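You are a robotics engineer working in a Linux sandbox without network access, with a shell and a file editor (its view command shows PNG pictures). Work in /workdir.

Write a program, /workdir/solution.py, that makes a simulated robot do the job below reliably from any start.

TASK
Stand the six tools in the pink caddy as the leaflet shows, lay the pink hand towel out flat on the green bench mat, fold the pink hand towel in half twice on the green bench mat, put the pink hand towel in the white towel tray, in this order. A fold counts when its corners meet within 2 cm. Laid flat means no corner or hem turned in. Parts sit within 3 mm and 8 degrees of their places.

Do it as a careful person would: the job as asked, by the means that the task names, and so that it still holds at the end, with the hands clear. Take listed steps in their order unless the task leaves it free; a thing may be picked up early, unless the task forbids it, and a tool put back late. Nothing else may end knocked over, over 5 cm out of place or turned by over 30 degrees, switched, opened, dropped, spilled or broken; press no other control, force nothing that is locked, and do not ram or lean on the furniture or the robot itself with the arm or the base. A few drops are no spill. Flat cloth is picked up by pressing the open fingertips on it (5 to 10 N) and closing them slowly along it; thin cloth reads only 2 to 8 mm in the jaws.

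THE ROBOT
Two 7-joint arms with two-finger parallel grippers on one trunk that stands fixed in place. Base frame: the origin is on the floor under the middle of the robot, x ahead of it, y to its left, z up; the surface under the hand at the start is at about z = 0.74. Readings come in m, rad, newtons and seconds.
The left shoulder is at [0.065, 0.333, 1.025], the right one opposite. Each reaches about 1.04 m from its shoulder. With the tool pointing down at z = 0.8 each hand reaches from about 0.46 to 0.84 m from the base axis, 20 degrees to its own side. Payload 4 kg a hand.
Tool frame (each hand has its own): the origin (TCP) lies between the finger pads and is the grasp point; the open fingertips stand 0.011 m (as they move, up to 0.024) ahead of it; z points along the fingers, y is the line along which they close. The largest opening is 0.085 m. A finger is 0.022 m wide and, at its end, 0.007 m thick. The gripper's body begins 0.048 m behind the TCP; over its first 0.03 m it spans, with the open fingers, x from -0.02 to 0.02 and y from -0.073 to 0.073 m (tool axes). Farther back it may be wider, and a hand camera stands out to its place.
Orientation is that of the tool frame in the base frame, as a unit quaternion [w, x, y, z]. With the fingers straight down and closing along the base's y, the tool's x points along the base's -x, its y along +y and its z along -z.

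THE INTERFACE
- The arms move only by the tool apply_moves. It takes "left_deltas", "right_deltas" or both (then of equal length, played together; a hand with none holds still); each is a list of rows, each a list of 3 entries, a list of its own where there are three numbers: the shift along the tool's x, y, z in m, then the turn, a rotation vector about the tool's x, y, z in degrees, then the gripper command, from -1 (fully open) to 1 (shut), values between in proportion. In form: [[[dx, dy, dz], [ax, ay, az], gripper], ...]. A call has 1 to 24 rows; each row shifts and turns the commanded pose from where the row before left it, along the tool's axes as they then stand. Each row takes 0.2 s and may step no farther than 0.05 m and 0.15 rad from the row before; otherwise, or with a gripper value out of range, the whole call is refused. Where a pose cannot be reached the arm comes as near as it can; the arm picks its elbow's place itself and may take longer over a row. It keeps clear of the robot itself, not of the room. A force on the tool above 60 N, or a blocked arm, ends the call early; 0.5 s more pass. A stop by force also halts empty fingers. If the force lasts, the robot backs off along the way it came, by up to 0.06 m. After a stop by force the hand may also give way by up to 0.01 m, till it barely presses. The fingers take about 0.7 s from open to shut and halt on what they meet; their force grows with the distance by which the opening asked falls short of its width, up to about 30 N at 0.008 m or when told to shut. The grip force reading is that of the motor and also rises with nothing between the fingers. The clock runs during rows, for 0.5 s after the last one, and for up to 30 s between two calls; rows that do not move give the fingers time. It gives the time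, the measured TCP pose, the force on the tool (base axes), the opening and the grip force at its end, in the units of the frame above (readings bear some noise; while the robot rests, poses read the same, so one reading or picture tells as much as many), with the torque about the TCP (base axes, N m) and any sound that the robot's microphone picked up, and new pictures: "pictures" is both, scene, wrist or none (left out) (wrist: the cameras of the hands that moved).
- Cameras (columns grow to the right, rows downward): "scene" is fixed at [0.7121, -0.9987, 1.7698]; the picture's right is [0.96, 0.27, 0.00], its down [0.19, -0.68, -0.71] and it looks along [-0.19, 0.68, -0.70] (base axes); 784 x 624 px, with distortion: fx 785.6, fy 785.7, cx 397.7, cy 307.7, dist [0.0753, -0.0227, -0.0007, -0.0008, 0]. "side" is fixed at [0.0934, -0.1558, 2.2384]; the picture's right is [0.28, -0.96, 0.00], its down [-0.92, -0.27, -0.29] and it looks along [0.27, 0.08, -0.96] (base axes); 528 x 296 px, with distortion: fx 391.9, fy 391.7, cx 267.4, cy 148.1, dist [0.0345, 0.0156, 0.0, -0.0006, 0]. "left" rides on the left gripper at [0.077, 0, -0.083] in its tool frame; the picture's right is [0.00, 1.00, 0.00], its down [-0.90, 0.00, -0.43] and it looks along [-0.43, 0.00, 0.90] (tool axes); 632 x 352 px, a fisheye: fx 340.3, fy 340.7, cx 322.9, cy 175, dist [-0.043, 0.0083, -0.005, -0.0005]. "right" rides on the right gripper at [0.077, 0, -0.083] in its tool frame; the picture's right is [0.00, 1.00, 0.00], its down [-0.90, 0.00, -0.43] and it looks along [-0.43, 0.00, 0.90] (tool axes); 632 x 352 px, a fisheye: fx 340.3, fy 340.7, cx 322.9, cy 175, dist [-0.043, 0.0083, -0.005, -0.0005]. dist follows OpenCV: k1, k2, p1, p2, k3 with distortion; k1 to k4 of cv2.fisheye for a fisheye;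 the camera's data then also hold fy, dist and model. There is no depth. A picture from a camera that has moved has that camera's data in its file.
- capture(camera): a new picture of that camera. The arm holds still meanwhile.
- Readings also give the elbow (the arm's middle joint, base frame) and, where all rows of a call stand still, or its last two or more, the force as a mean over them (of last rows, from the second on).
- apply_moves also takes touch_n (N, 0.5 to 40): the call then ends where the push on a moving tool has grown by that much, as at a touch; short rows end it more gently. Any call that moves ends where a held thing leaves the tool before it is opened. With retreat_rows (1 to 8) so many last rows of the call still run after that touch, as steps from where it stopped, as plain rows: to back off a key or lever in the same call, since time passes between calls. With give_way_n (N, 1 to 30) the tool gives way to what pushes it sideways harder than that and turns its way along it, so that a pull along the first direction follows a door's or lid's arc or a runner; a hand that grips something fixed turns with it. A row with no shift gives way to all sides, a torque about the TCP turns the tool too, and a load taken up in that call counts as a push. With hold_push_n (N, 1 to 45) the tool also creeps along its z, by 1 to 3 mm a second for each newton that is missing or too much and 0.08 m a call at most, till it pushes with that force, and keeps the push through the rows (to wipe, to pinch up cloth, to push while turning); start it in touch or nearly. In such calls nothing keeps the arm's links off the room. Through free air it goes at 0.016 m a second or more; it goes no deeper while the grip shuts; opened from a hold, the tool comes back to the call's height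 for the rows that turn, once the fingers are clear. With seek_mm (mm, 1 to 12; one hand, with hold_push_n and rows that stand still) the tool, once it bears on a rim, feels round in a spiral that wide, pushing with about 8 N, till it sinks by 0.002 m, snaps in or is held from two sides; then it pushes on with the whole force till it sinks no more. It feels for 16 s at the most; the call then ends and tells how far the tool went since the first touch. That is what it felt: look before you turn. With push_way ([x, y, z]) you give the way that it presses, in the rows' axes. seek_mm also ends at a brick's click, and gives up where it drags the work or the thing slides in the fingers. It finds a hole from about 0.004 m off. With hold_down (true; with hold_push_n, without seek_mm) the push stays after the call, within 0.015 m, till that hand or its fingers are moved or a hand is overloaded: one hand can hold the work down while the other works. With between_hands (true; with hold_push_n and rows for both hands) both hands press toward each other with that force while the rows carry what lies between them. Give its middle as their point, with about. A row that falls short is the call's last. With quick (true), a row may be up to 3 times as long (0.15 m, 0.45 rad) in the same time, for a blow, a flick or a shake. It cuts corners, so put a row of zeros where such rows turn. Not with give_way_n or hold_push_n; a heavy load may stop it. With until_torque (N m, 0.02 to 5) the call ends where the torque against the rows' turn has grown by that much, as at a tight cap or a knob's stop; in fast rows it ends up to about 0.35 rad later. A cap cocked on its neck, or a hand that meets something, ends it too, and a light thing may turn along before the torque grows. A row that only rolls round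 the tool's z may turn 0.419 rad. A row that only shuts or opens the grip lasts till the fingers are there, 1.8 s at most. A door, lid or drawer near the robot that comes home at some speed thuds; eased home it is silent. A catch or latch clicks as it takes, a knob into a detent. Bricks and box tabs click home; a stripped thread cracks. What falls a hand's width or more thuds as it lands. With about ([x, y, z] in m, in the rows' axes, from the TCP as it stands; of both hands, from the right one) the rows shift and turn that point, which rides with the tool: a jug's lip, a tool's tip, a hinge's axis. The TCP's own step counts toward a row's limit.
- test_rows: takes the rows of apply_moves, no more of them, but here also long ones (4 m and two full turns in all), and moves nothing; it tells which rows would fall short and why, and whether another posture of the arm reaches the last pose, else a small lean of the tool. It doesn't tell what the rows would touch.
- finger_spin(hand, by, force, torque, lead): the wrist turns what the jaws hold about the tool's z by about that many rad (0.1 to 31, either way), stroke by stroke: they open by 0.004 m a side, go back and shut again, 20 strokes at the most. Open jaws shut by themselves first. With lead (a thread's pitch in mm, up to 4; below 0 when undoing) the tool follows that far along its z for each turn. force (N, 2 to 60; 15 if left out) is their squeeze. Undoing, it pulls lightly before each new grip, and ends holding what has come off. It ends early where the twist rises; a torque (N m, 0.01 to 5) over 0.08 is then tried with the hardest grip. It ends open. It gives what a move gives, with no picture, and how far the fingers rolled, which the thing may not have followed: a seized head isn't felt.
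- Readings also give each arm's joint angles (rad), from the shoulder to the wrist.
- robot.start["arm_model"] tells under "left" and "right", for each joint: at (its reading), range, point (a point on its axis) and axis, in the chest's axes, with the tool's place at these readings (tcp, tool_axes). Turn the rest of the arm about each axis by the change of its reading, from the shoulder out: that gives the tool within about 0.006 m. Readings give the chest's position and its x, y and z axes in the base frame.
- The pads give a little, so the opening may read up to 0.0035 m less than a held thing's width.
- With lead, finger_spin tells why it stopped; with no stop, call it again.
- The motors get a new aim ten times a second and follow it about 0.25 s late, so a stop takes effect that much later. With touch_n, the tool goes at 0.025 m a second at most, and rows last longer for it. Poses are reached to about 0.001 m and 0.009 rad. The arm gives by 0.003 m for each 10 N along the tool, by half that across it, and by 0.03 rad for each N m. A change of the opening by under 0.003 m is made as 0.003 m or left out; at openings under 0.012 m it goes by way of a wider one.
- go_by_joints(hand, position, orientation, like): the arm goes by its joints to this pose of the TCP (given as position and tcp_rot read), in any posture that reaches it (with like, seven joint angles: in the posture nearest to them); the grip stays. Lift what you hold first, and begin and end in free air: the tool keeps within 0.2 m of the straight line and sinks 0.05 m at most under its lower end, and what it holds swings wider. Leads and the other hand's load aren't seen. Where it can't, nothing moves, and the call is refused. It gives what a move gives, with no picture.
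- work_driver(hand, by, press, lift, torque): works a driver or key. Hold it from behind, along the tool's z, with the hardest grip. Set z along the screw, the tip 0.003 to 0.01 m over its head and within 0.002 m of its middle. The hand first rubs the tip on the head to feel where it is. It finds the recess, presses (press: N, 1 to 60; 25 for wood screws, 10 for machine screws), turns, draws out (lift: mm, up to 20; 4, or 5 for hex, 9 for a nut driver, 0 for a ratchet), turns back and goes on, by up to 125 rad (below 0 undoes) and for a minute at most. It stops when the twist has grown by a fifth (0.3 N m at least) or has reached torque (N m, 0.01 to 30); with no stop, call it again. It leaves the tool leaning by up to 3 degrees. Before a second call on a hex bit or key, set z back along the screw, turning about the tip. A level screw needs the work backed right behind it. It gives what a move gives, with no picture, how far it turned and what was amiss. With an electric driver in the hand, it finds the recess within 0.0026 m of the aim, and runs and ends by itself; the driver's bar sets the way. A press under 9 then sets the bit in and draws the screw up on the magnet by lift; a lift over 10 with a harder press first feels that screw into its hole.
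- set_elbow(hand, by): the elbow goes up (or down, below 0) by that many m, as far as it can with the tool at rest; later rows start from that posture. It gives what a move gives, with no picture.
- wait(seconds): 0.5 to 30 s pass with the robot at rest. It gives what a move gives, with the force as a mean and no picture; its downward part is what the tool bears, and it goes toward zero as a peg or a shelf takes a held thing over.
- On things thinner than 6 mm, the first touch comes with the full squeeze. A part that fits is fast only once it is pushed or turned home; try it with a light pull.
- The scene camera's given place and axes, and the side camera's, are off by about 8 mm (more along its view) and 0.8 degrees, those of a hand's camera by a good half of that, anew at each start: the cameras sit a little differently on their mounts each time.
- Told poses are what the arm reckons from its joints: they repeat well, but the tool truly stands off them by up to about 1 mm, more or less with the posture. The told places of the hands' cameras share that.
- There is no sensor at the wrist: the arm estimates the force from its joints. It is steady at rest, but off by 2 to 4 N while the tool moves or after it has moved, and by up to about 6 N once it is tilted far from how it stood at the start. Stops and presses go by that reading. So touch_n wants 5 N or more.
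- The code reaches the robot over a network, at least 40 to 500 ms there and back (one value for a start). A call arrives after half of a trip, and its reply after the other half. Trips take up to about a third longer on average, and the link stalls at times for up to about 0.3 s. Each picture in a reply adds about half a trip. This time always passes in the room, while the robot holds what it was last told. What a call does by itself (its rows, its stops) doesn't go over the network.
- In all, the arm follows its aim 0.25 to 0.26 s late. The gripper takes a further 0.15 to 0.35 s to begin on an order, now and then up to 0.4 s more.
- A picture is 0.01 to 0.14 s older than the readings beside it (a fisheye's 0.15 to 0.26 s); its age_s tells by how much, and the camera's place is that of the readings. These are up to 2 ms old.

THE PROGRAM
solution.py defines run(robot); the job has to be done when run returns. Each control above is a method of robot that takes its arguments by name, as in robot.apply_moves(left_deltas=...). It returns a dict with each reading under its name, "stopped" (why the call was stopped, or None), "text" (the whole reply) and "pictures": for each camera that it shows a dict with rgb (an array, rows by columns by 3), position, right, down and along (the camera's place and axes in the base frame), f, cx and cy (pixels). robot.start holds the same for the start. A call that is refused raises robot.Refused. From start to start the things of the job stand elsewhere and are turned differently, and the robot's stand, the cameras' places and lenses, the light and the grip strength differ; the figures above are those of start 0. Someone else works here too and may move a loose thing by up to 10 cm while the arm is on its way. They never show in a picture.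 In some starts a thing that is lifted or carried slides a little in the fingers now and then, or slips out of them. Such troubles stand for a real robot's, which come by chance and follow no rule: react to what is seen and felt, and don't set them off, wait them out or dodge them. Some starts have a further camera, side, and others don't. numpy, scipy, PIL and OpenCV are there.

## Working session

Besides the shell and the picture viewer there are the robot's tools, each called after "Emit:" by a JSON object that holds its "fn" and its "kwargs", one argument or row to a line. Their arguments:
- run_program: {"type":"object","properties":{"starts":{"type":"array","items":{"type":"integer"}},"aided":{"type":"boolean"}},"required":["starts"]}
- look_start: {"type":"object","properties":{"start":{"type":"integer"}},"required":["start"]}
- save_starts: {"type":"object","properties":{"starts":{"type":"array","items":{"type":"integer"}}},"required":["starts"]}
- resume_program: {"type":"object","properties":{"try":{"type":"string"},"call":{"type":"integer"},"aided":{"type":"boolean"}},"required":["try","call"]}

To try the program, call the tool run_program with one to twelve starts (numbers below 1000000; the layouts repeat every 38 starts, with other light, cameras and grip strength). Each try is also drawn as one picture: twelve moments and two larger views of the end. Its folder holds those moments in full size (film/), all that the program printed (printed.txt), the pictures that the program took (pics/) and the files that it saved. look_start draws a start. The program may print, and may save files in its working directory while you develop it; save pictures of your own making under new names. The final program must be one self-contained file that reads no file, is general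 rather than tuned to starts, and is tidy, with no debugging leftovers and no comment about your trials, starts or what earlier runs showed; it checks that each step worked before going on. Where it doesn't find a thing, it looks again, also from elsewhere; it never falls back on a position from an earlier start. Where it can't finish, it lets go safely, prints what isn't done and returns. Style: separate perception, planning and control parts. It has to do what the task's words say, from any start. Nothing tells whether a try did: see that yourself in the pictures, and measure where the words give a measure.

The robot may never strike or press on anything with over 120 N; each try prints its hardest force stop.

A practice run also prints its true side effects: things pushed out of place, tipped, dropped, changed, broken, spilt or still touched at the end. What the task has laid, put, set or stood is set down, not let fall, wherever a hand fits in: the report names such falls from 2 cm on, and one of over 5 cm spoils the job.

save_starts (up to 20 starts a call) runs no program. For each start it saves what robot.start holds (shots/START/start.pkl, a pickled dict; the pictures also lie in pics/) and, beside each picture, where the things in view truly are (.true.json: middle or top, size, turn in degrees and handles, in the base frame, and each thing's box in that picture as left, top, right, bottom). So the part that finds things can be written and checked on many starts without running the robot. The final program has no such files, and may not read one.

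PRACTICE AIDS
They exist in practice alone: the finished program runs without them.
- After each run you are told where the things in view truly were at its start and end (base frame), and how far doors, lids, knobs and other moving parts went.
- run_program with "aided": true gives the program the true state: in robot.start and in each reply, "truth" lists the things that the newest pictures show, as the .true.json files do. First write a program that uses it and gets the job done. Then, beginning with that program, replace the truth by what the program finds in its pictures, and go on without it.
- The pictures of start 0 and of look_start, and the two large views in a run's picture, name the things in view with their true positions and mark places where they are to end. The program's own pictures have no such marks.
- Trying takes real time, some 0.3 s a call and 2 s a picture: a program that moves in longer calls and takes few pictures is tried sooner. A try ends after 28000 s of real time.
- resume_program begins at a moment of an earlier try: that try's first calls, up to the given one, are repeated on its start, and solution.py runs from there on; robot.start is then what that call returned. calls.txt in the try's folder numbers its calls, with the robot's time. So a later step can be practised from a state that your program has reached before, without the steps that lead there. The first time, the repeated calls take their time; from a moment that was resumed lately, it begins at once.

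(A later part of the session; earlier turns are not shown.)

View /workdir/view/v.png

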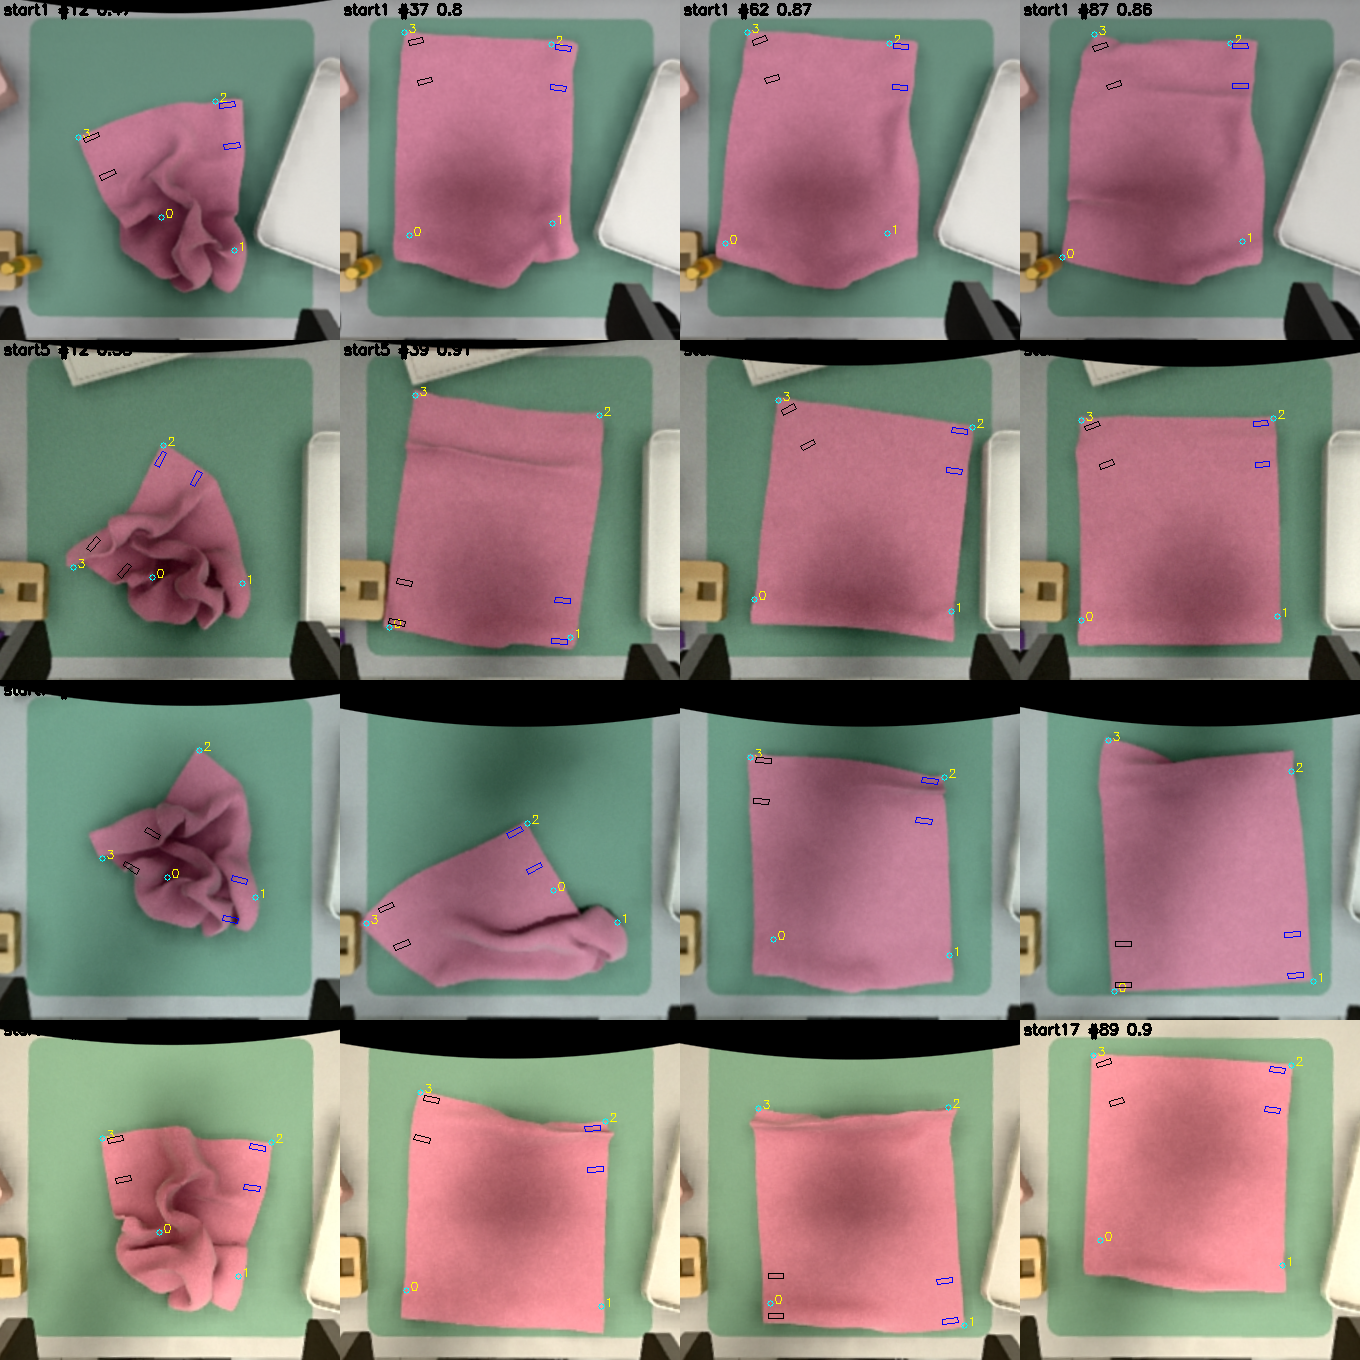

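```bash
cd /workdir && wc -l src/*.py dev/*.py && cat src/b_model.py src/c_towel.py src/d_cloth.py
```

```text
   111 src/a_core.py
   252 src/b_model.py
     1 src/b_model0.py
   103 src/c_cam.py
   173 src/c_find.py
   151 src/c_fit.py
   124 src/c_towel.py
   215 src/d_cloth.py
    99 src/d_kin.py
   268 src/d_plan.py
   182 src/e_rig.py
   233 src/e_tools.py
   129 src/e_towel.py
    10 src/f_run.py
    40 dev/L.py
    15 dev/cheat.py
    28 dev/col.py
    10 dev/crop.py
     4 dev/ed.py
     9 dev/film.py
    34 dev/fitcad.py
    84 dev/hooks.py
    17 dev/lib.py
    16 dev/mont.py
     6 dev/nofit.py
    44 dev/ovl.py
    23 dev/prof.py
    10 dev/show.py
     7 dev/skip.py
    10 dev/t1.py
    13 dev/t10.py
    18 dev/t11.py
    15 dev/t12.py
     6 dev/t13.py
    12 dev/t2.py
    20 dev/t3.py
    18 dev/t4.py
     8 dev/t5.py
    12 dev/t6.py
     9 dev/t7.py
     7 dev/t8.py
    15 dev/t9.py
    11 dev/t_kin.py
    18 dev/tab.py
    18 dev/tw.py
    17 dev/x1.py
    17 dev/x2.py
    28 dev/x3.py
    54 dev/x_base.py
    22 dev/x_cam.py
    75 dev/x_ctl.py
    29 dev/x_kin.py
  2850 total


# ======================================================================================
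# Models: the sizes and colours of the robot and of the things
# ======================================================================================

UPPER_ARM, FOREARM, TCP_TO_WRIST = 0.4208, 0.3144, 0.3095
FULL_OPENING = 0.085
CAMERA_ON_HAND = np.array([0.077, 0.0, -0.083])
BENCH_Z = 0.74
TOWEL, CLOTH = 0.30, 0.003
BOARD_FLOOR, CADDY_FLOOR, SOCKET_DEPTH = 0.004, 0.012, 0.028

# Ranges of hue (degrees), saturation and lightness (1 for the grey bench top).
COLOURS = {
    "mat": ((136, 172), (0.14, 0.6), (0.15, 1.7)),
    "towel": ((-36, -7), (0.25, 1.1), (0.1, 2.0)),
    "caddy": ((-5, 20), (0.12, 0.42), (0.4, 2.2)),
    "wood": ((29, 46), (0.24, 0.64), (0.35, 1.8)),
    "amber": ((34.5, 52), (0.63, 1.1), (0.25, 1.9)),
    "orange": ((16, 33.5), (0.6, 1.1), (0.25, 1.9)),
    "purple": ((-102, -50), (0.28, 1.1), (0.05, 2.2)),
    "green": ((56, 128), (0.42, 1.1), (0.1, 1.0)),
    "teal": ((52, 178), (0.14, 0.75), (0.1, 0.9)),
    "glass": ((60, 205), (0.04, 0.16), (0.5, 2.0)),
    "bristle": ((-4, 29), (0.11, 0.55), (0.3, 1.8)),
    "black": (None, (-1.0, 1.1), (-1.0, 0.33)),
    "white": (None, (-1.0, 0.23), (0.55, 2.5)),
}


def ellipse(a, b, count=20):
    t = np.arange(count) * 2 * math.pi / count
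    return np.c_[a * np.cos(t), b * np.sin(t)]


def circle(diameter):
    return ellipse(diameter / 2, diameter / 2)


def rounded_box(length, width, radius, count=4):
    corners = []
    for k, signs in enumerate([(1, 1), (-1, 1), (-1, -1), (1, -1)]):
        centre = np.array(signs) * [length / 2 - radius, width / 2 - radius]
        corners += [centre + radius * direction(90 * k + t) for t in np.linspace(0, 90, count)]
    return np.array(corners)


def box(length, width):
    return np.array([(1, 1), (-1, 1), (-1, -1), (1, -1)]) * [length / 2, width / 2]


def hexagon(across_flats):
    return np.array([across_flats / math.sqrt(3) * direction(30 + 60 * k) for k in range(6)])


def triangle(to_side, to_tip):
    """An even triangle with cut tips; one tip points along +y."""
    half = (2 * to_side - to_tip) / math.sqrt(3)
    return np.array([to_tip * direction(t) + side * half * direction(t + 90)
                     for t in (90, 210, 330) for side in (-1, 1)])


def points_along(starts, ends, spacing):
    """Evenly spread points on straight edges, and the edges' directions there."""
    counts = np.maximum(1, np.round(np.linalg.norm(ends - starts, axis=1) / spacing)).astype(int)
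    edge = np.repeat(np.arange(len(counts)), counts)
    share = (np.arange(len(edge)) - np.repeat(np.cumsum(counts) - counts, counts) + 0.5) / counts[edge]
    return starts[edge] + share[:, None] * (ends - starts)[edge], unit(ends - starts)[edge]


class Solid:
    """A convex piece of one colour: a section raised from z0 to z1, at the top scaled and shifted."""

    def __init__(self, colour, section, z0, z1, taper=1.0, lean=(0.0, 0.0)):
        self.colour, self.section, self.z0, self.z1 = colour, section, z0, z1
        low, high = at_height(section, z0), at_height(section * taper + lean, z1)
        n = len(section)
        side = unit(np.cross(np.roll(low, -1, axis=0) - low, high - low))
        self.normals = np.vstack([side, -UP, UP])
        self.offsets = np.r_[(side * low).sum(axis=1), -z0, z1]
        self.corners = np.r_[low, high]
        self.centre = self.corners.mean(axis=0)
        index = np.arange(n)
        self.starts = np.r_[low, high, low]
        self.ends = np.r_[np.roll(low, -1, axis=0), np.roll(high, -1, axis=0), high]
        self.faces = np.c_[np.r_[index, index, index], np.r_[[n] * n, [n + 1] * n, np.roll(index, 1)]]

    def outline(self, eye, spacing):
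        """Points and directions along the edges that bound the piece as seen from the eye."""
        facing = self.normals @ eye > self.offsets
        edges = facing[self.faces[:, 0]] != facing[self.faces[:, 1]]
        return points_along(self.starts[edges], self.ends[edges], spacing)

    def creases(self, eye, spacing):
        """Points and directions along the edges between two sides that are both turned to the eye."""
        facing = self.normals @ unit((eye - self.centre) * [1, 1, 0]) > 0.35
        edges = facing[self.faces].all(axis=1)
        return points_along(self.starts[edges], self.ends[edges], spacing)

    def hides(self, eye, points, swell=0.0):
        """Which of the points have the piece between them and the eye."""
        start = self.normals @ eye - self.offsets - swell
        rate = (points - eye) @ self.normals.T
        with np.errstate(divide="ignore", invalid="ignore"):
            t = -start / rate
        enter = np.where(rate < 0, t, -np.inf).max(axis=-1)
        leave = np.where(rate >= 0, t, np.inf).min(axis=-1)
        return (enter < leave) & (enter < 1) & (leave > 0)

    def gaps(self, points):
        """How far each point is outside the piece, at the least; below 0 inside."""
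        return (points @ self.normals.T - self.offsets).max(axis=-1)


def block(x, y, z, lean=(0.0, 0.0)):
    """A box between the given pairs of bounds."""
    return Solid(None, box(np.ptp(x), np.ptp(y)) + [np.mean(x), np.mean(y)], min(z), max(z), lean=lean)


@dataclass(eq=False)
class Shape:
    """A thing in its own frame: the origin under its middle, z up."""
    name: str
    solids: list
    holes: list = field(default_factory=list)
    spacing: float = 0.002

    @property
    def height(self):
        return max(solid.z1 for solid in self.solids)

    @property
    def footprint(self):
        return self.solids[0].section

    def wireframe(self):
        """Points on all edges, one for each small cell of space that they pass."""
        points = np.vstack([np.r_[solid.corners, points_along(solid.starts, solid.ends, 0.008)[0]]
                            for solid in self.solids])
        return points[np.unique(np.round(points / 0.005), axis=0, return_index=True)[1]]

    def gaps(self, points):
        return np.min([solid.gaps(points) for solid in self.solids], axis=0)

    def hides(self, eye, points, swell=0.0):
        return np.any([solid.hides(eye, points, swell) for solid in self.solids], axis=0)


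@dataclass(eq=False)
class Tool(Shape):
    """A tool, with its sockets and how it is gripped.

    It looks the same again after a turn by its symmetry. Flats are the turns of the hand against
    it at which the pads meet faces; at the turn lying_flat they close level when it lies on its
    side. The fingertips come down to grip_height above its foot, or when it lies to lying_height,
    and it gives by up to squash. Creased is a piece whose sides show different shades.
    """
    hole: np.ndarray = None
    in_caddy: float = 0.0
    in_board: float = 0.0
    symmetry: int = 360
    flats: tuple = (0,)
    lying_flat: int = 0
    grip_height: float = 0.0
    lying_height: float = None
    squash: float = 0.0037
    creased: Solid = None


ROUND = 30
PEN_SECTION = triangle(0.0055, 0.0101)
BRUSH_HANDLE = Solid("black", hexagon(0.018), 0, 0.058)

# In the order of the leaflet's steps.
TOOLS = [
    Tool("almond oil bottle",
         [Solid("amber", circle(0.026), 0, 0.042), Solid("amber", circle(0.026), 0.042, 0.047, 0.7),
          Solid("amber", circle(0.016), 0.047, 0.08)],
         hole=circle(0.0272), in_caddy=-0.095, in_board=0.0205, symmetry=ROUND, flats=tuple(range(0, 180, ROUND)),
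         grip_height=0.051),
    Tool("shine block", [Solid("purple", box(0.024, 0.024), 0, 0.09)],
         hole=box(0.0252, 0.0252), in_caddy=-0.055, in_board=0.1015, symmetry=90, flats=(0, 90),
         grip_height=0.054, squash=0.008),
    Tool("dusting brush",
         [BRUSH_HANDLE, Solid("amber", circle(0.017), 0.058, 0.068),
          Solid("bristle", circle(0.016), 0.068, 0.087, 1.75), Solid("bristle", circle(0.028), 0.087, 0.098, 0.7)],
         hole=hexagon(0.0192), in_caddy=0.0175, in_board=-0.103, symmetry=60, flats=tuple(range(0, 180, 30)),
         lying_flat=30, grip_height=0.07, lying_height=0.031, creased=BRUSH_HANDLE),
    Tool("glass nail file",
         [Solid("teal", box(0.016, 0.004), 0, 0.048), Solid("glass", box(0.016, 0.004), 0.048, 0.124)],
         hole=box(0.0172, 0.0052), in_caddy=-0.0175, in_board=0.0615, symmetry=180, lying_flat=90, grip_height=0.07),
    Tool("balm stick",
         [Solid("green", ellipse(0.013, 0.008), 0, 0.046), Solid("white", ellipse(0.013, 0.008), 0.046, 0.074)],
         hole=ellipse(0.0136, 0.0086), in_caddy=0.095, in_board=-0.0605, symmetry=180, lying_flat=90,
         grip_height=0.043),
    Tool("corrector pen", [Solid("orange", PEN_SECTION, 0, 0.078), Solid("white", PEN_SECTION, 0.078, 0.112)],
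         hole=triangle(0.0061, 0.0107), in_caddy=0.055, in_board=-0.02, symmetry=120, flats=(0, 60, 120),
         lying_flat=90, grip_height=0.062),
]
CADDY = Shape("caddy", [Solid("caddy", rounded_box(0.24, 0.07, 0.011), 0, 0.04)],
              [at_height(tool.hole + [tool.in_caddy, 0], 0.039) for tool in TOOLS], 0.005)
BOARD = Shape("parts board", [Solid("wood", rounded_box(0.246, 0.08, 0.008), 0, 0.024)],
              [at_height(tool.hole + [tool.in_board, 0], 0.0235) for tool in TOOLS], 0.005)
MAT = Shape("bench mat", [Solid("mat", rounded_box(0.42, 0.40, 0.02), -0.001, 0)], spacing=0.008)
TRAY = Shape("towel tray", [Solid("white", rounded_box(0.215, 0.265, 0.02), 0, 0.03)], spacing=0.008)

# The fixed furniture, and the space in which the leaflet may stand, in the mat's frame.
BENCH_FRONT = -0.238
FURNITURE = Shape("furniture", [block((-1.0, 1.0), (0.62, 0.7), (-0.7, 1.5)),
                                block((0.245, 0.6), (-0.7, 0.7), (0.62, 1.5))])
LEAFLET_SPACE = Shape("leaflet", [block((0.175, 0.4), (-0.28, 0.36), (0, 0.27), lean=(0.1, 0))])
ROBOT_STAND = Shape("stand", [block((-0.3, 0.14), (-0.6, 0.6), (0.5, 0.875))])


def socket(tool, holder, holder_pose):
    """Where the tool stands in the caddy or in the board."""
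    return holder_pose @ Pose([tool.in_caddy, 0, CADDY_FLOOR] if holder is CADDY else [tool.in_board, 0, BOARD_FLOOR])


def lying(tool, foot_xy, bearing):
    """The tool on its side on the bench, its top toward the bearing."""
    R = rot("z", bearing) @ rot("y", 90) @ rot("z", -tool.lying_flat)
    return Pose(at_height(foot_xy, BENCH_Z - (tool.solids[0].corners @ R[2]).min()), R)


def fingertip_reach(opening):
    """How far the fingertips stand ahead of the TCP."""
    return 0.024 - 0.013 * (opening / FULL_OPENING) ** 2.4


def gripper(opening):
    return gripper_opened_by(round(max(opening, 0.0) * 1000))


@functools.cache
def gripper_opened_by(millimetres):
    """Fingers, their links, body, wrist and camera, in the tool frame."""
    half, tip = millimetres / 2000, fingertip_reach(millimetres / 1000)
    solids = []
    for side in (-1, 1):
        solids += [block((-0.011, 0.011), (side * half, side * (half + 0.008)), (tip - 0.018, tip)),
                   block((-0.011, 0.011), (side * half, side * (half + 0.015)), (tip - 0.04, tip - 0.018)),
                   block((-0.02, 0.02), (side * (half + 0.004), side * (half + 0.03)), (-0.048, tip - 0.04))]
    span = min(0.073, half + 0.052)
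    return Shape("gripper", solids + [
        block((-0.02, 0.02), (-span, span), (-0.11, -0.048)),
        Solid(None, ellipse(0.046, 0.046, 8), -0.24, -0.078),
        block((-0.055, 0), (-0.017, 0.017), (-0.125, -0.082)),
        block((0.04, 0.102), (-0.015, 0.015), (-0.125, -0.075)),
        block((0.03, 0.082), (-0.047, 0.047), (-0.175, -0.13))])


# ---------------------------------------------------------------- the towel's outline

OUTLINE_STEP = 0.002


def towel_outline(views, mat, z=BENCH_Z + CLOTH):
    """The outline of the towel from above, counterclockwise in even steps, or None."""
    chart = bench_chart(mat, 0.001)
    mask = cv2.GaussianBlur(chart.shows(views, ["towel"], z), (0, 0), 1.0) > 0.5
    contours, _ = cv2.findContours(mask.astype(np.uint8), cv2.RETR_EXTERNAL, cv2.CHAIN_APPROX_NONE)
    if not contours:
        return None
    outline = ndimage.gaussian_filter1d(chart.place(max(contours, key=cv2.contourArea)[:, 0]), 1.5, axis=0, mode="wrap")
    if abs(area_of(outline)) < 0.004:
        return None
    outline = np.r_[outline, outline[:1]][::int(np.sign(area_of(outline)))]
    along = np.r_[0, np.cumsum(np.linalg.norm(np.diff(outline, axis=0), axis=1))]
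    steps = np.arange(0, along[-1], OUTLINE_STEP)
    return np.stack([np.interp(steps, along, outline[:, k]) for k in range(2)], axis=1)


def cross(a, b):
    return a[..., 0] * b[..., 1] - a[..., 1] * b[..., 0]


def area_of(outline):
    return cross(outline, np.roll(outline, -1, axis=0)).sum() / 2


def seen_whole(outline, view):
    """Whether the view shows the bench all round the outline."""
    outward = unit(np.roll(outline, -3, axis=0) - np.roll(outline, 3, axis=0))[:, ::-1] * [1, -1]
    return (view.covers(at_height(outline + 0.005 * outward, BENCH_Z)) < 0.5).sum() < 3


def heap_of(outline):
    """The crumpled towel as a thing to keep clear of: its shape and pose."""
    middle = outline.mean(axis=0)
    hull = cv2.convexHull((outline - middle).astype(np.float32))
    section = cv2.approxPolyDP(hull, 0.005, True)[:, 0].astype(float)
    return Shape("towel", [Solid("towel", section, 0, 0.05)]), upright(middle, BENCH_Z, 0)


@dataclass(eq=False)
class Tip:
    """A point of the outline that stands out, and the headings in which the outline comes and goes."""
    point: np.ndarray
    coming: float
    going: float

    @property
    def angle(self):
        return 180 - wrap(self.going - self.coming)

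    @property
    def outward(self):
        return self.coming + wrap(self.going - self.coming) / 2 - 90


def tips_of(outline):
    def ahead(steps):
        return np.roll(outline, -steps, axis=0)

    before, after = unit(outline - ahead(-10)), unit(ahead(10) - outline)
    turn = np.degrees(np.arctan2(cross(before, after), (before * after).sum(axis=1)))
    peaks = np.flatnonzero((turn >= ndimage.maximum_filter1d(turn, 21, mode="wrap")) & (turn > 30))
    return [Tip(outline[k], heading(ahead(-3)[k] - ahead(-16)[k]), heading(ahead(16)[k] - ahead(3)[k])) for k in peaks]


class Sheet:
    """The four-sided figure that fits an outline: its corners, counterclockwise, and how well it fits."""

    def __init__(self, outline):
        self.outline = outline
        corners = cv2.boxPoints(cv2.minAreaRect((outline * 1000).astype(np.float32))).astype(float) / 1000
        self.corners = corners[::int(np.sign(area_of(corners)))]
        for _ in range(3):
            depths = self.depths(outline)
            nearest = np.abs(depths).argmin(axis=1)
            lines = [self.side_line(k, outline[nearest == k]) for k in range(4)]
            self.corners = np.array([p + u * cross(q - p, v) / cross(u, v)
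                                     for (p, u), (q, v) in zip(lines[-1:] + lines, lines)])
        self.dent = np.abs(self.depths(outline).min(axis=1)).max()
        self.bluntness = np.linalg.norm(self.corners[:, None] - outline, axis=-1).min(axis=1)

    @property
    def edges(self):
        return np.roll(self.corners, -1, axis=0) - self.corners

    @property
    def sides(self):
        return np.linalg.norm(self.edges, axis=1)

    @property
    def middle(self):
        return self.corners.mean(axis=0)

    def depths(self, points):
        """How far inside each of the sides the points lie."""
        return cross(unit(self.edges), points[:, None] - self.corners)

    def side_line(self, k, points):
        """A point on the line that fits the points of a side, and its direction."""
        along = unit(self.edges[k])
        if len(points) < 15:
            return self.corners[k], along
        vx, vy, x, y = cv2.fitLine((points * 1000).astype(np.float32), cv2.DIST_HUBER, 1.0, 0.01, 0.01).ravel()
        fitted = np.array([vx, vy], float)
        return np.array([x, y], float) / 1000, fitted if abs(fitted @ along) > 0.9 else along

    def toward(self, bearing):
        """The number of the side that faces most nearly this way."""
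        return int(cross(direction(bearing), unit(self.edges)).argmax())

    def is_flat(self):
        return (np.abs(self.sides - TOWEL).max() < 0.012 and self.bluntness.max() < 0.008 and self.dent < 0.008
                and area_of(self.outline) > 0.96 * TOWEL ** 2)

    def is_folded(self, times):
        sides = np.sort(self.sides)
        wanted = [TOWEL / 2] * 2 + [TOWEL / times] * 2
        return np.abs(sides - wanted).max() < 0.02 and self.dent < 0.015


# ---------------------------------------------------------------- pinching and laying cloth

PINCH_OPENING = 0.05
HOVER = 0.06


@dataclass
class Pinch:
    """Where on the towel a hand takes hold: for each turn off the best closing line, the place.

    The best closing line has the heading outward, toward the edge that will lead.
    """
    outward: float
    places: dict


@dataclass
class Lay:
    """How hanging cloth is laid: the hands end about a point, going the way, at most span apart."""
    end: np.ndarray
    way: float
    length: float
    span: float = 0.0
    drag: float = 0.04
    floor: float = BENCH_Z

    def curve(self, side, span):
        """The fingertips' way on one side (1 is left, going forward): it keeps the cloth just taut."""
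        share = np.linspace(1, 0, 9)
        back = (self.length + self.drag) * share ** 2
        xy = self.end + side * span / 2 * direction(self.way + 90) - np.outer(back, direction(self.way))
        return np.c_[xy, self.floor + 0.01 + (self.length + 0.01) * share]


def by_fingertips(point, R, opening=0.0):
    """The hand's pose with the middle of its fingertips at the point."""
    return Pose(point - R[:, 2] * fingertip_reach(opening), R)


@dataclass
class Hold:
    """One hand's part in a carry: its pose at the pinch, and its axes and side while it lays."""
    pinch: Pose
    axes: np.ndarray
    side: int
    cost: float

    def laying(self, lay, span):
        return [by_fingertips(point, self.axes) for point in lay.curve(self.side, span)]

    def lifting(self, lay, span):
        top = self.laying(lay, span)[0]
        halfway = self.pinch.toward(top, 0.5)
        return [self.pinch.raised(0.05), halfway.raised(0.15 * (top.p[2] - self.pinch.p[2])), top]


def place_for_fingers(outline, tip, outward):
    """The place nearest to the tip at which both open fingertips stand on the cloth, or None."""
    chart = Chart(tip.point - 0.11, tip.point + 0.11, 0.001)
    mask = cv2.fillPoly(np.zeros(chart.xy.shape[:2], np.uint8), [np.round(chart.index(outline)).astype(np.int32)], 1)
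    places = chart.xy[40:-40, 40:-40].reshape(-1, 2)
    soles = [along * direction(outward) + across * direction(outward + 90)
             for along in (-PINCH_OPENING / 2 - 0.01, 0, PINCH_OPENING / 2 + 0.01) for across in (-0.014, 0.014)]
    places = places[np.all([sample(mask.astype(np.float32), chart.index(places + sole)) > 0.5 for sole in soles], axis=0)]
    return places[np.linalg.norm(places - tip.point, axis=1).argmin()] if len(places) else None


def pinch_at_tip(outline, tip, outward):
    places = {turn: place_for_fingers(outline, tip, outward + turn) for turn in (0, 20, -20, 40, -40, 65, -65, 90)}
    return Pinch(outward, {turn: place for turn, place in places.items() if place is not None})


def edges_to_take(outline, tips):
    """Pairs of tips that may be the ends of an edge, with the edge's outward heading; the likeliest first."""
    found = []
    for first, second in itertools.permutations(tips, 2):
        edge = second.point - first.point
        length, outward = np.linalg.norm(edge), heading(edge) - 90
        beyond = ((outline - first.point) @ direction(outward)).max()
        if 0.11 < length < TOWEL + 0.015 and beyond < 0.06 and abs(wrap(outward, 180)) < 70:
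            unlike = sum(abs(tip.angle - 90) for tip in (first, second))
            found.append((length - 0.001 * unlike - 0.5 * beyond - 0.0003 * abs(wrap(outward, 180)), first, second, outward))
    return sorted(found, key=lambda pair: -pair[0])


def plan_spread_place(things):
    """Where the open towel is clear of all things and lies best on the mat: its middle and its turn."""
    rim = at_height(box(TOWEL, TOWEL), 0.0)
    rim = np.r_[rim, points_along(rim, np.roll(rim, -1, axis=0), 0.01)[0]]
    shifts = Chart((-0.07, -0.08), (0.045, 0.1), 0.005).xy.reshape(-1, 2)
    best, most = None, -np.inf
    for turn in range(-30, 31, 3):
        points = things[MAT].p[:2] + shifts[:, None] + (rim @ rot("z", turn).T)[:, :2]
        room = np.min([off_footprint(shape, pose, points).min(axis=1) for shape, pose in without(things).items()], axis=0)
        overhang = off_footprint(MAT, things[MAT], points).max(axis=1)
        merit = (2 * np.minimum(room, 0.012) + 0.5 * np.minimum(room, 0.035) - np.maximum(overhang, -0.01)
                 - 0.3 * np.maximum(overhang, -0.03) - 0.1 * np.linalg.norm(shifts - [-0.02, 0], axis=1) - 1e-4 * abs(turn))
        if merit.max() > most:
            best, most = (things[MAT].p[:2] + shifts[merit.argmax()], turn), merit.max()
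    return best


def ways_to_hold(around, pinch, lay, side):
    """The holds that one hand can take at a pinch and keep through the lay, the best first."""
    holds = []
    for (turn, place), flip, pitch in itertools.product(pinch.places.items(), (90, -90), (0, 12, -12, 24, -24)):
        R = hand_axes(pinch.outward + turn + flip, pitch)
        pose = by_fingertips(at_height(place, BENCH_Z + CLOTH + 0.011 * abs(R[2, 0])), R, PINCH_OPENING)
        holds.append(Hold(pose, hand_axes(lay.way + turn + flip), side, abs(turn) / 20 + abs(pitch) / 20))
    return sorted(holds, key=lambda hold: hold.cost)


def postures_along(around, hold, lay, span):
    """The arm's postures at the poses of a carry, where it can follow them and keeps clear; else None."""
    arm, hand = around.arm, {gripper(PINCH_OPENING): ORIGIN}
    poses = [hold.pinch.raised(HOVER), hold.pinch] + hold.lifting(lay, span) + hold.laying(lay, lay.span)[::2]
    q, postures = arm.posture(poses[0]), []
    for pose in poses:
        steps = None if q is None else arm.follow(q, [pose])
        if steps is None or arm.joint_margin(steps[-1]) < 0.1 or steps[-1][3] < 0.2:
            return None
        q = steps[-1]
        postures.append((pose, q))
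    clear = all(min(around.gap(pose, hand, q), around.leaflet_gap(pose, hand) + 0.02) > 0.002 for pose, q in postures)
    return postures if clear else None


def hands_apart(arms, first, second):
    hand = gripper(PINCH_OPENING)
    return all(gap_between(hand, a, hand, b) > 0.012 and gap_of_balls(arms[0].balls(qa), arms[1].balls(qb)) > 0.01
               for (a, qa), (b, qb) in zip(first, second))


def plan_carry(arounds, pinches, lay):
    """How the hands take hold at their pinches, so that they can lift the towel and lay it; or None."""
    hands = list(pinches)
    if not all(pinch.places for pinch in pinches.values()):
        return None
    points = [next(iter(pinch.places.values())) for pinch in pinches.values()]
    span, options = np.linalg.norm(points[0] - points[-1]), []
    for hand, point in zip(hands, points):
        side = int(np.sign(cross(direction(pinches[hand].outward), 2 * point - points[0] - points[-1])))
        found = []
        for hold in ways_to_hold(arounds[hand], pinches[hand], lay, side):
            if len(found) >= (1 if len(hands) == 1 else 8) or arounds[hand].arm.posture(hold.pinch.raised(HOVER)) is None:
                continue
            for tilt in (0, 15, 30, 45):
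                tilted = Hold(hold.pinch, rot("y", -tilt) @ hold.axes, side, hold.cost + tilt / 60)
                postures = postures_along(arounds[hand], tilted, lay, span)
                if postures is not None:
                    found.append((tilted, postures))
                    break
        options.append(found)
    for choice in sorted(itertools.product(*options), key=lambda choice: sum(hold.cost for hold, _ in choice)):
        if len(hands) == 1 or hands_apart([arounds[hand].arm for hand in hands], choice[0][1], choice[1][1]):
            return {hand: hold for hand, (hold, _) in zip(hands, choice)}
    return None


def by_hands(pinches):
    """Two pinches, given to the hands on their sides."""
    return dict(zip(HANDS, sorted(pinches, key=lambda pinch: -max([p[1] for p in pinch.places.values()], default=0))))


def plan_spreading(arounds, outline, place, last_way):
    """A carry that takes the towel by the ends of an edge and lays it out at the place: holds and lay."""
    (middle, turn), tips = place, tips_of(outline)
    edges = edges_to_take(outline, tips)
    edges.sort(key=lambda edge: 0.03 * (last_way is not None and abs(wrap(edge[3] - last_way)) < 90) - edge[0])
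    for _, first, second, outward in edges[:5]:
        way = turn + 180 * (abs(wrap(outward)) > 90)
        length = TOWEL - PINCH_OPENING - 0.01
        lay = Lay(middle + (length - TOWEL / 2) * direction(way), way, length + 0.01, TOWEL - 0.03)
        pinches = [pinch_at_tip(outline, tip, outward + np.clip(wrap(along - 90 - outward), -40, 40))
                   for tip, along in ((first, first.going), (second, second.coming))]
        holds = plan_carry(arounds, by_hands(pinches), lay)
        if holds:
            return holds, lay
    for tip, hand in itertools.product(sorted(tips, key=lambda tip: abs(tip.angle - 90)), HANDS):
        lay = Lay(middle + 0.12 * direction(turn + (40 if hand == "left" else -40)), turn + (40 if hand == "left" else -40), 0.25)
        holds = plan_carry({hand: arounds[hand]}, {hand: pinch_at_tip(outline, tip, tip.outward)}, lay)
        if holds:
            return holds, lay
    return None


def plan_first_fold(arounds, sheet, place):
    """Taken by the middles of its left and right edges, the towel hangs folded in half."""
    middle, turn = place
    k = sheet.toward(90)
    ends = [sheet.corners[side] + sheet.edges[side] / 2 for side in (k, (k + 2) % 4)]
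    inward = unit(ends[1] - ends[0])
    for way in (turn + 180, turn):
        outward = heading(inward) + 90 + (way - turn)
        pinches = [Pinch(outward, {0: end + sign * 0.015 * inward}) for end, sign in zip(ends, (1, -1))]
        lay = Lay(middle + (TOWEL / 4 - 0.025) * direction(way), way, TOWEL / 2 - 0.015, np.linalg.norm(ends[1] - ends[0]) - 0.03, 0.03)
        holds = plan_carry(arounds, by_hands(pinches), lay)
        if holds:
            return holds, lay
    return None


def plan_second_fold(arounds, sheet, place):
    """Taken by its middle, the strip hangs folded in half."""
    middle, turn = place
    k = int(sheet.sides.argmax())
    for hand, way in itertools.product(HANDS[::-1], (turn - 90, turn + 90)):
        outward = way + wrap(heading(sheet.edges[k] - sheet.edges[(k + 2) % 4]) - way, 180)
        lay = Lay(middle + (TOWEL / 4 - 0.02) * direction(way), way, TOWEL / 2 - 0.015, 0.0, 0.03)
        holds = plan_carry(arounds, {hand: Pinch(outward, {0: sheet.middle})}, lay)
        if holds:
            return holds, lay
    return None
```

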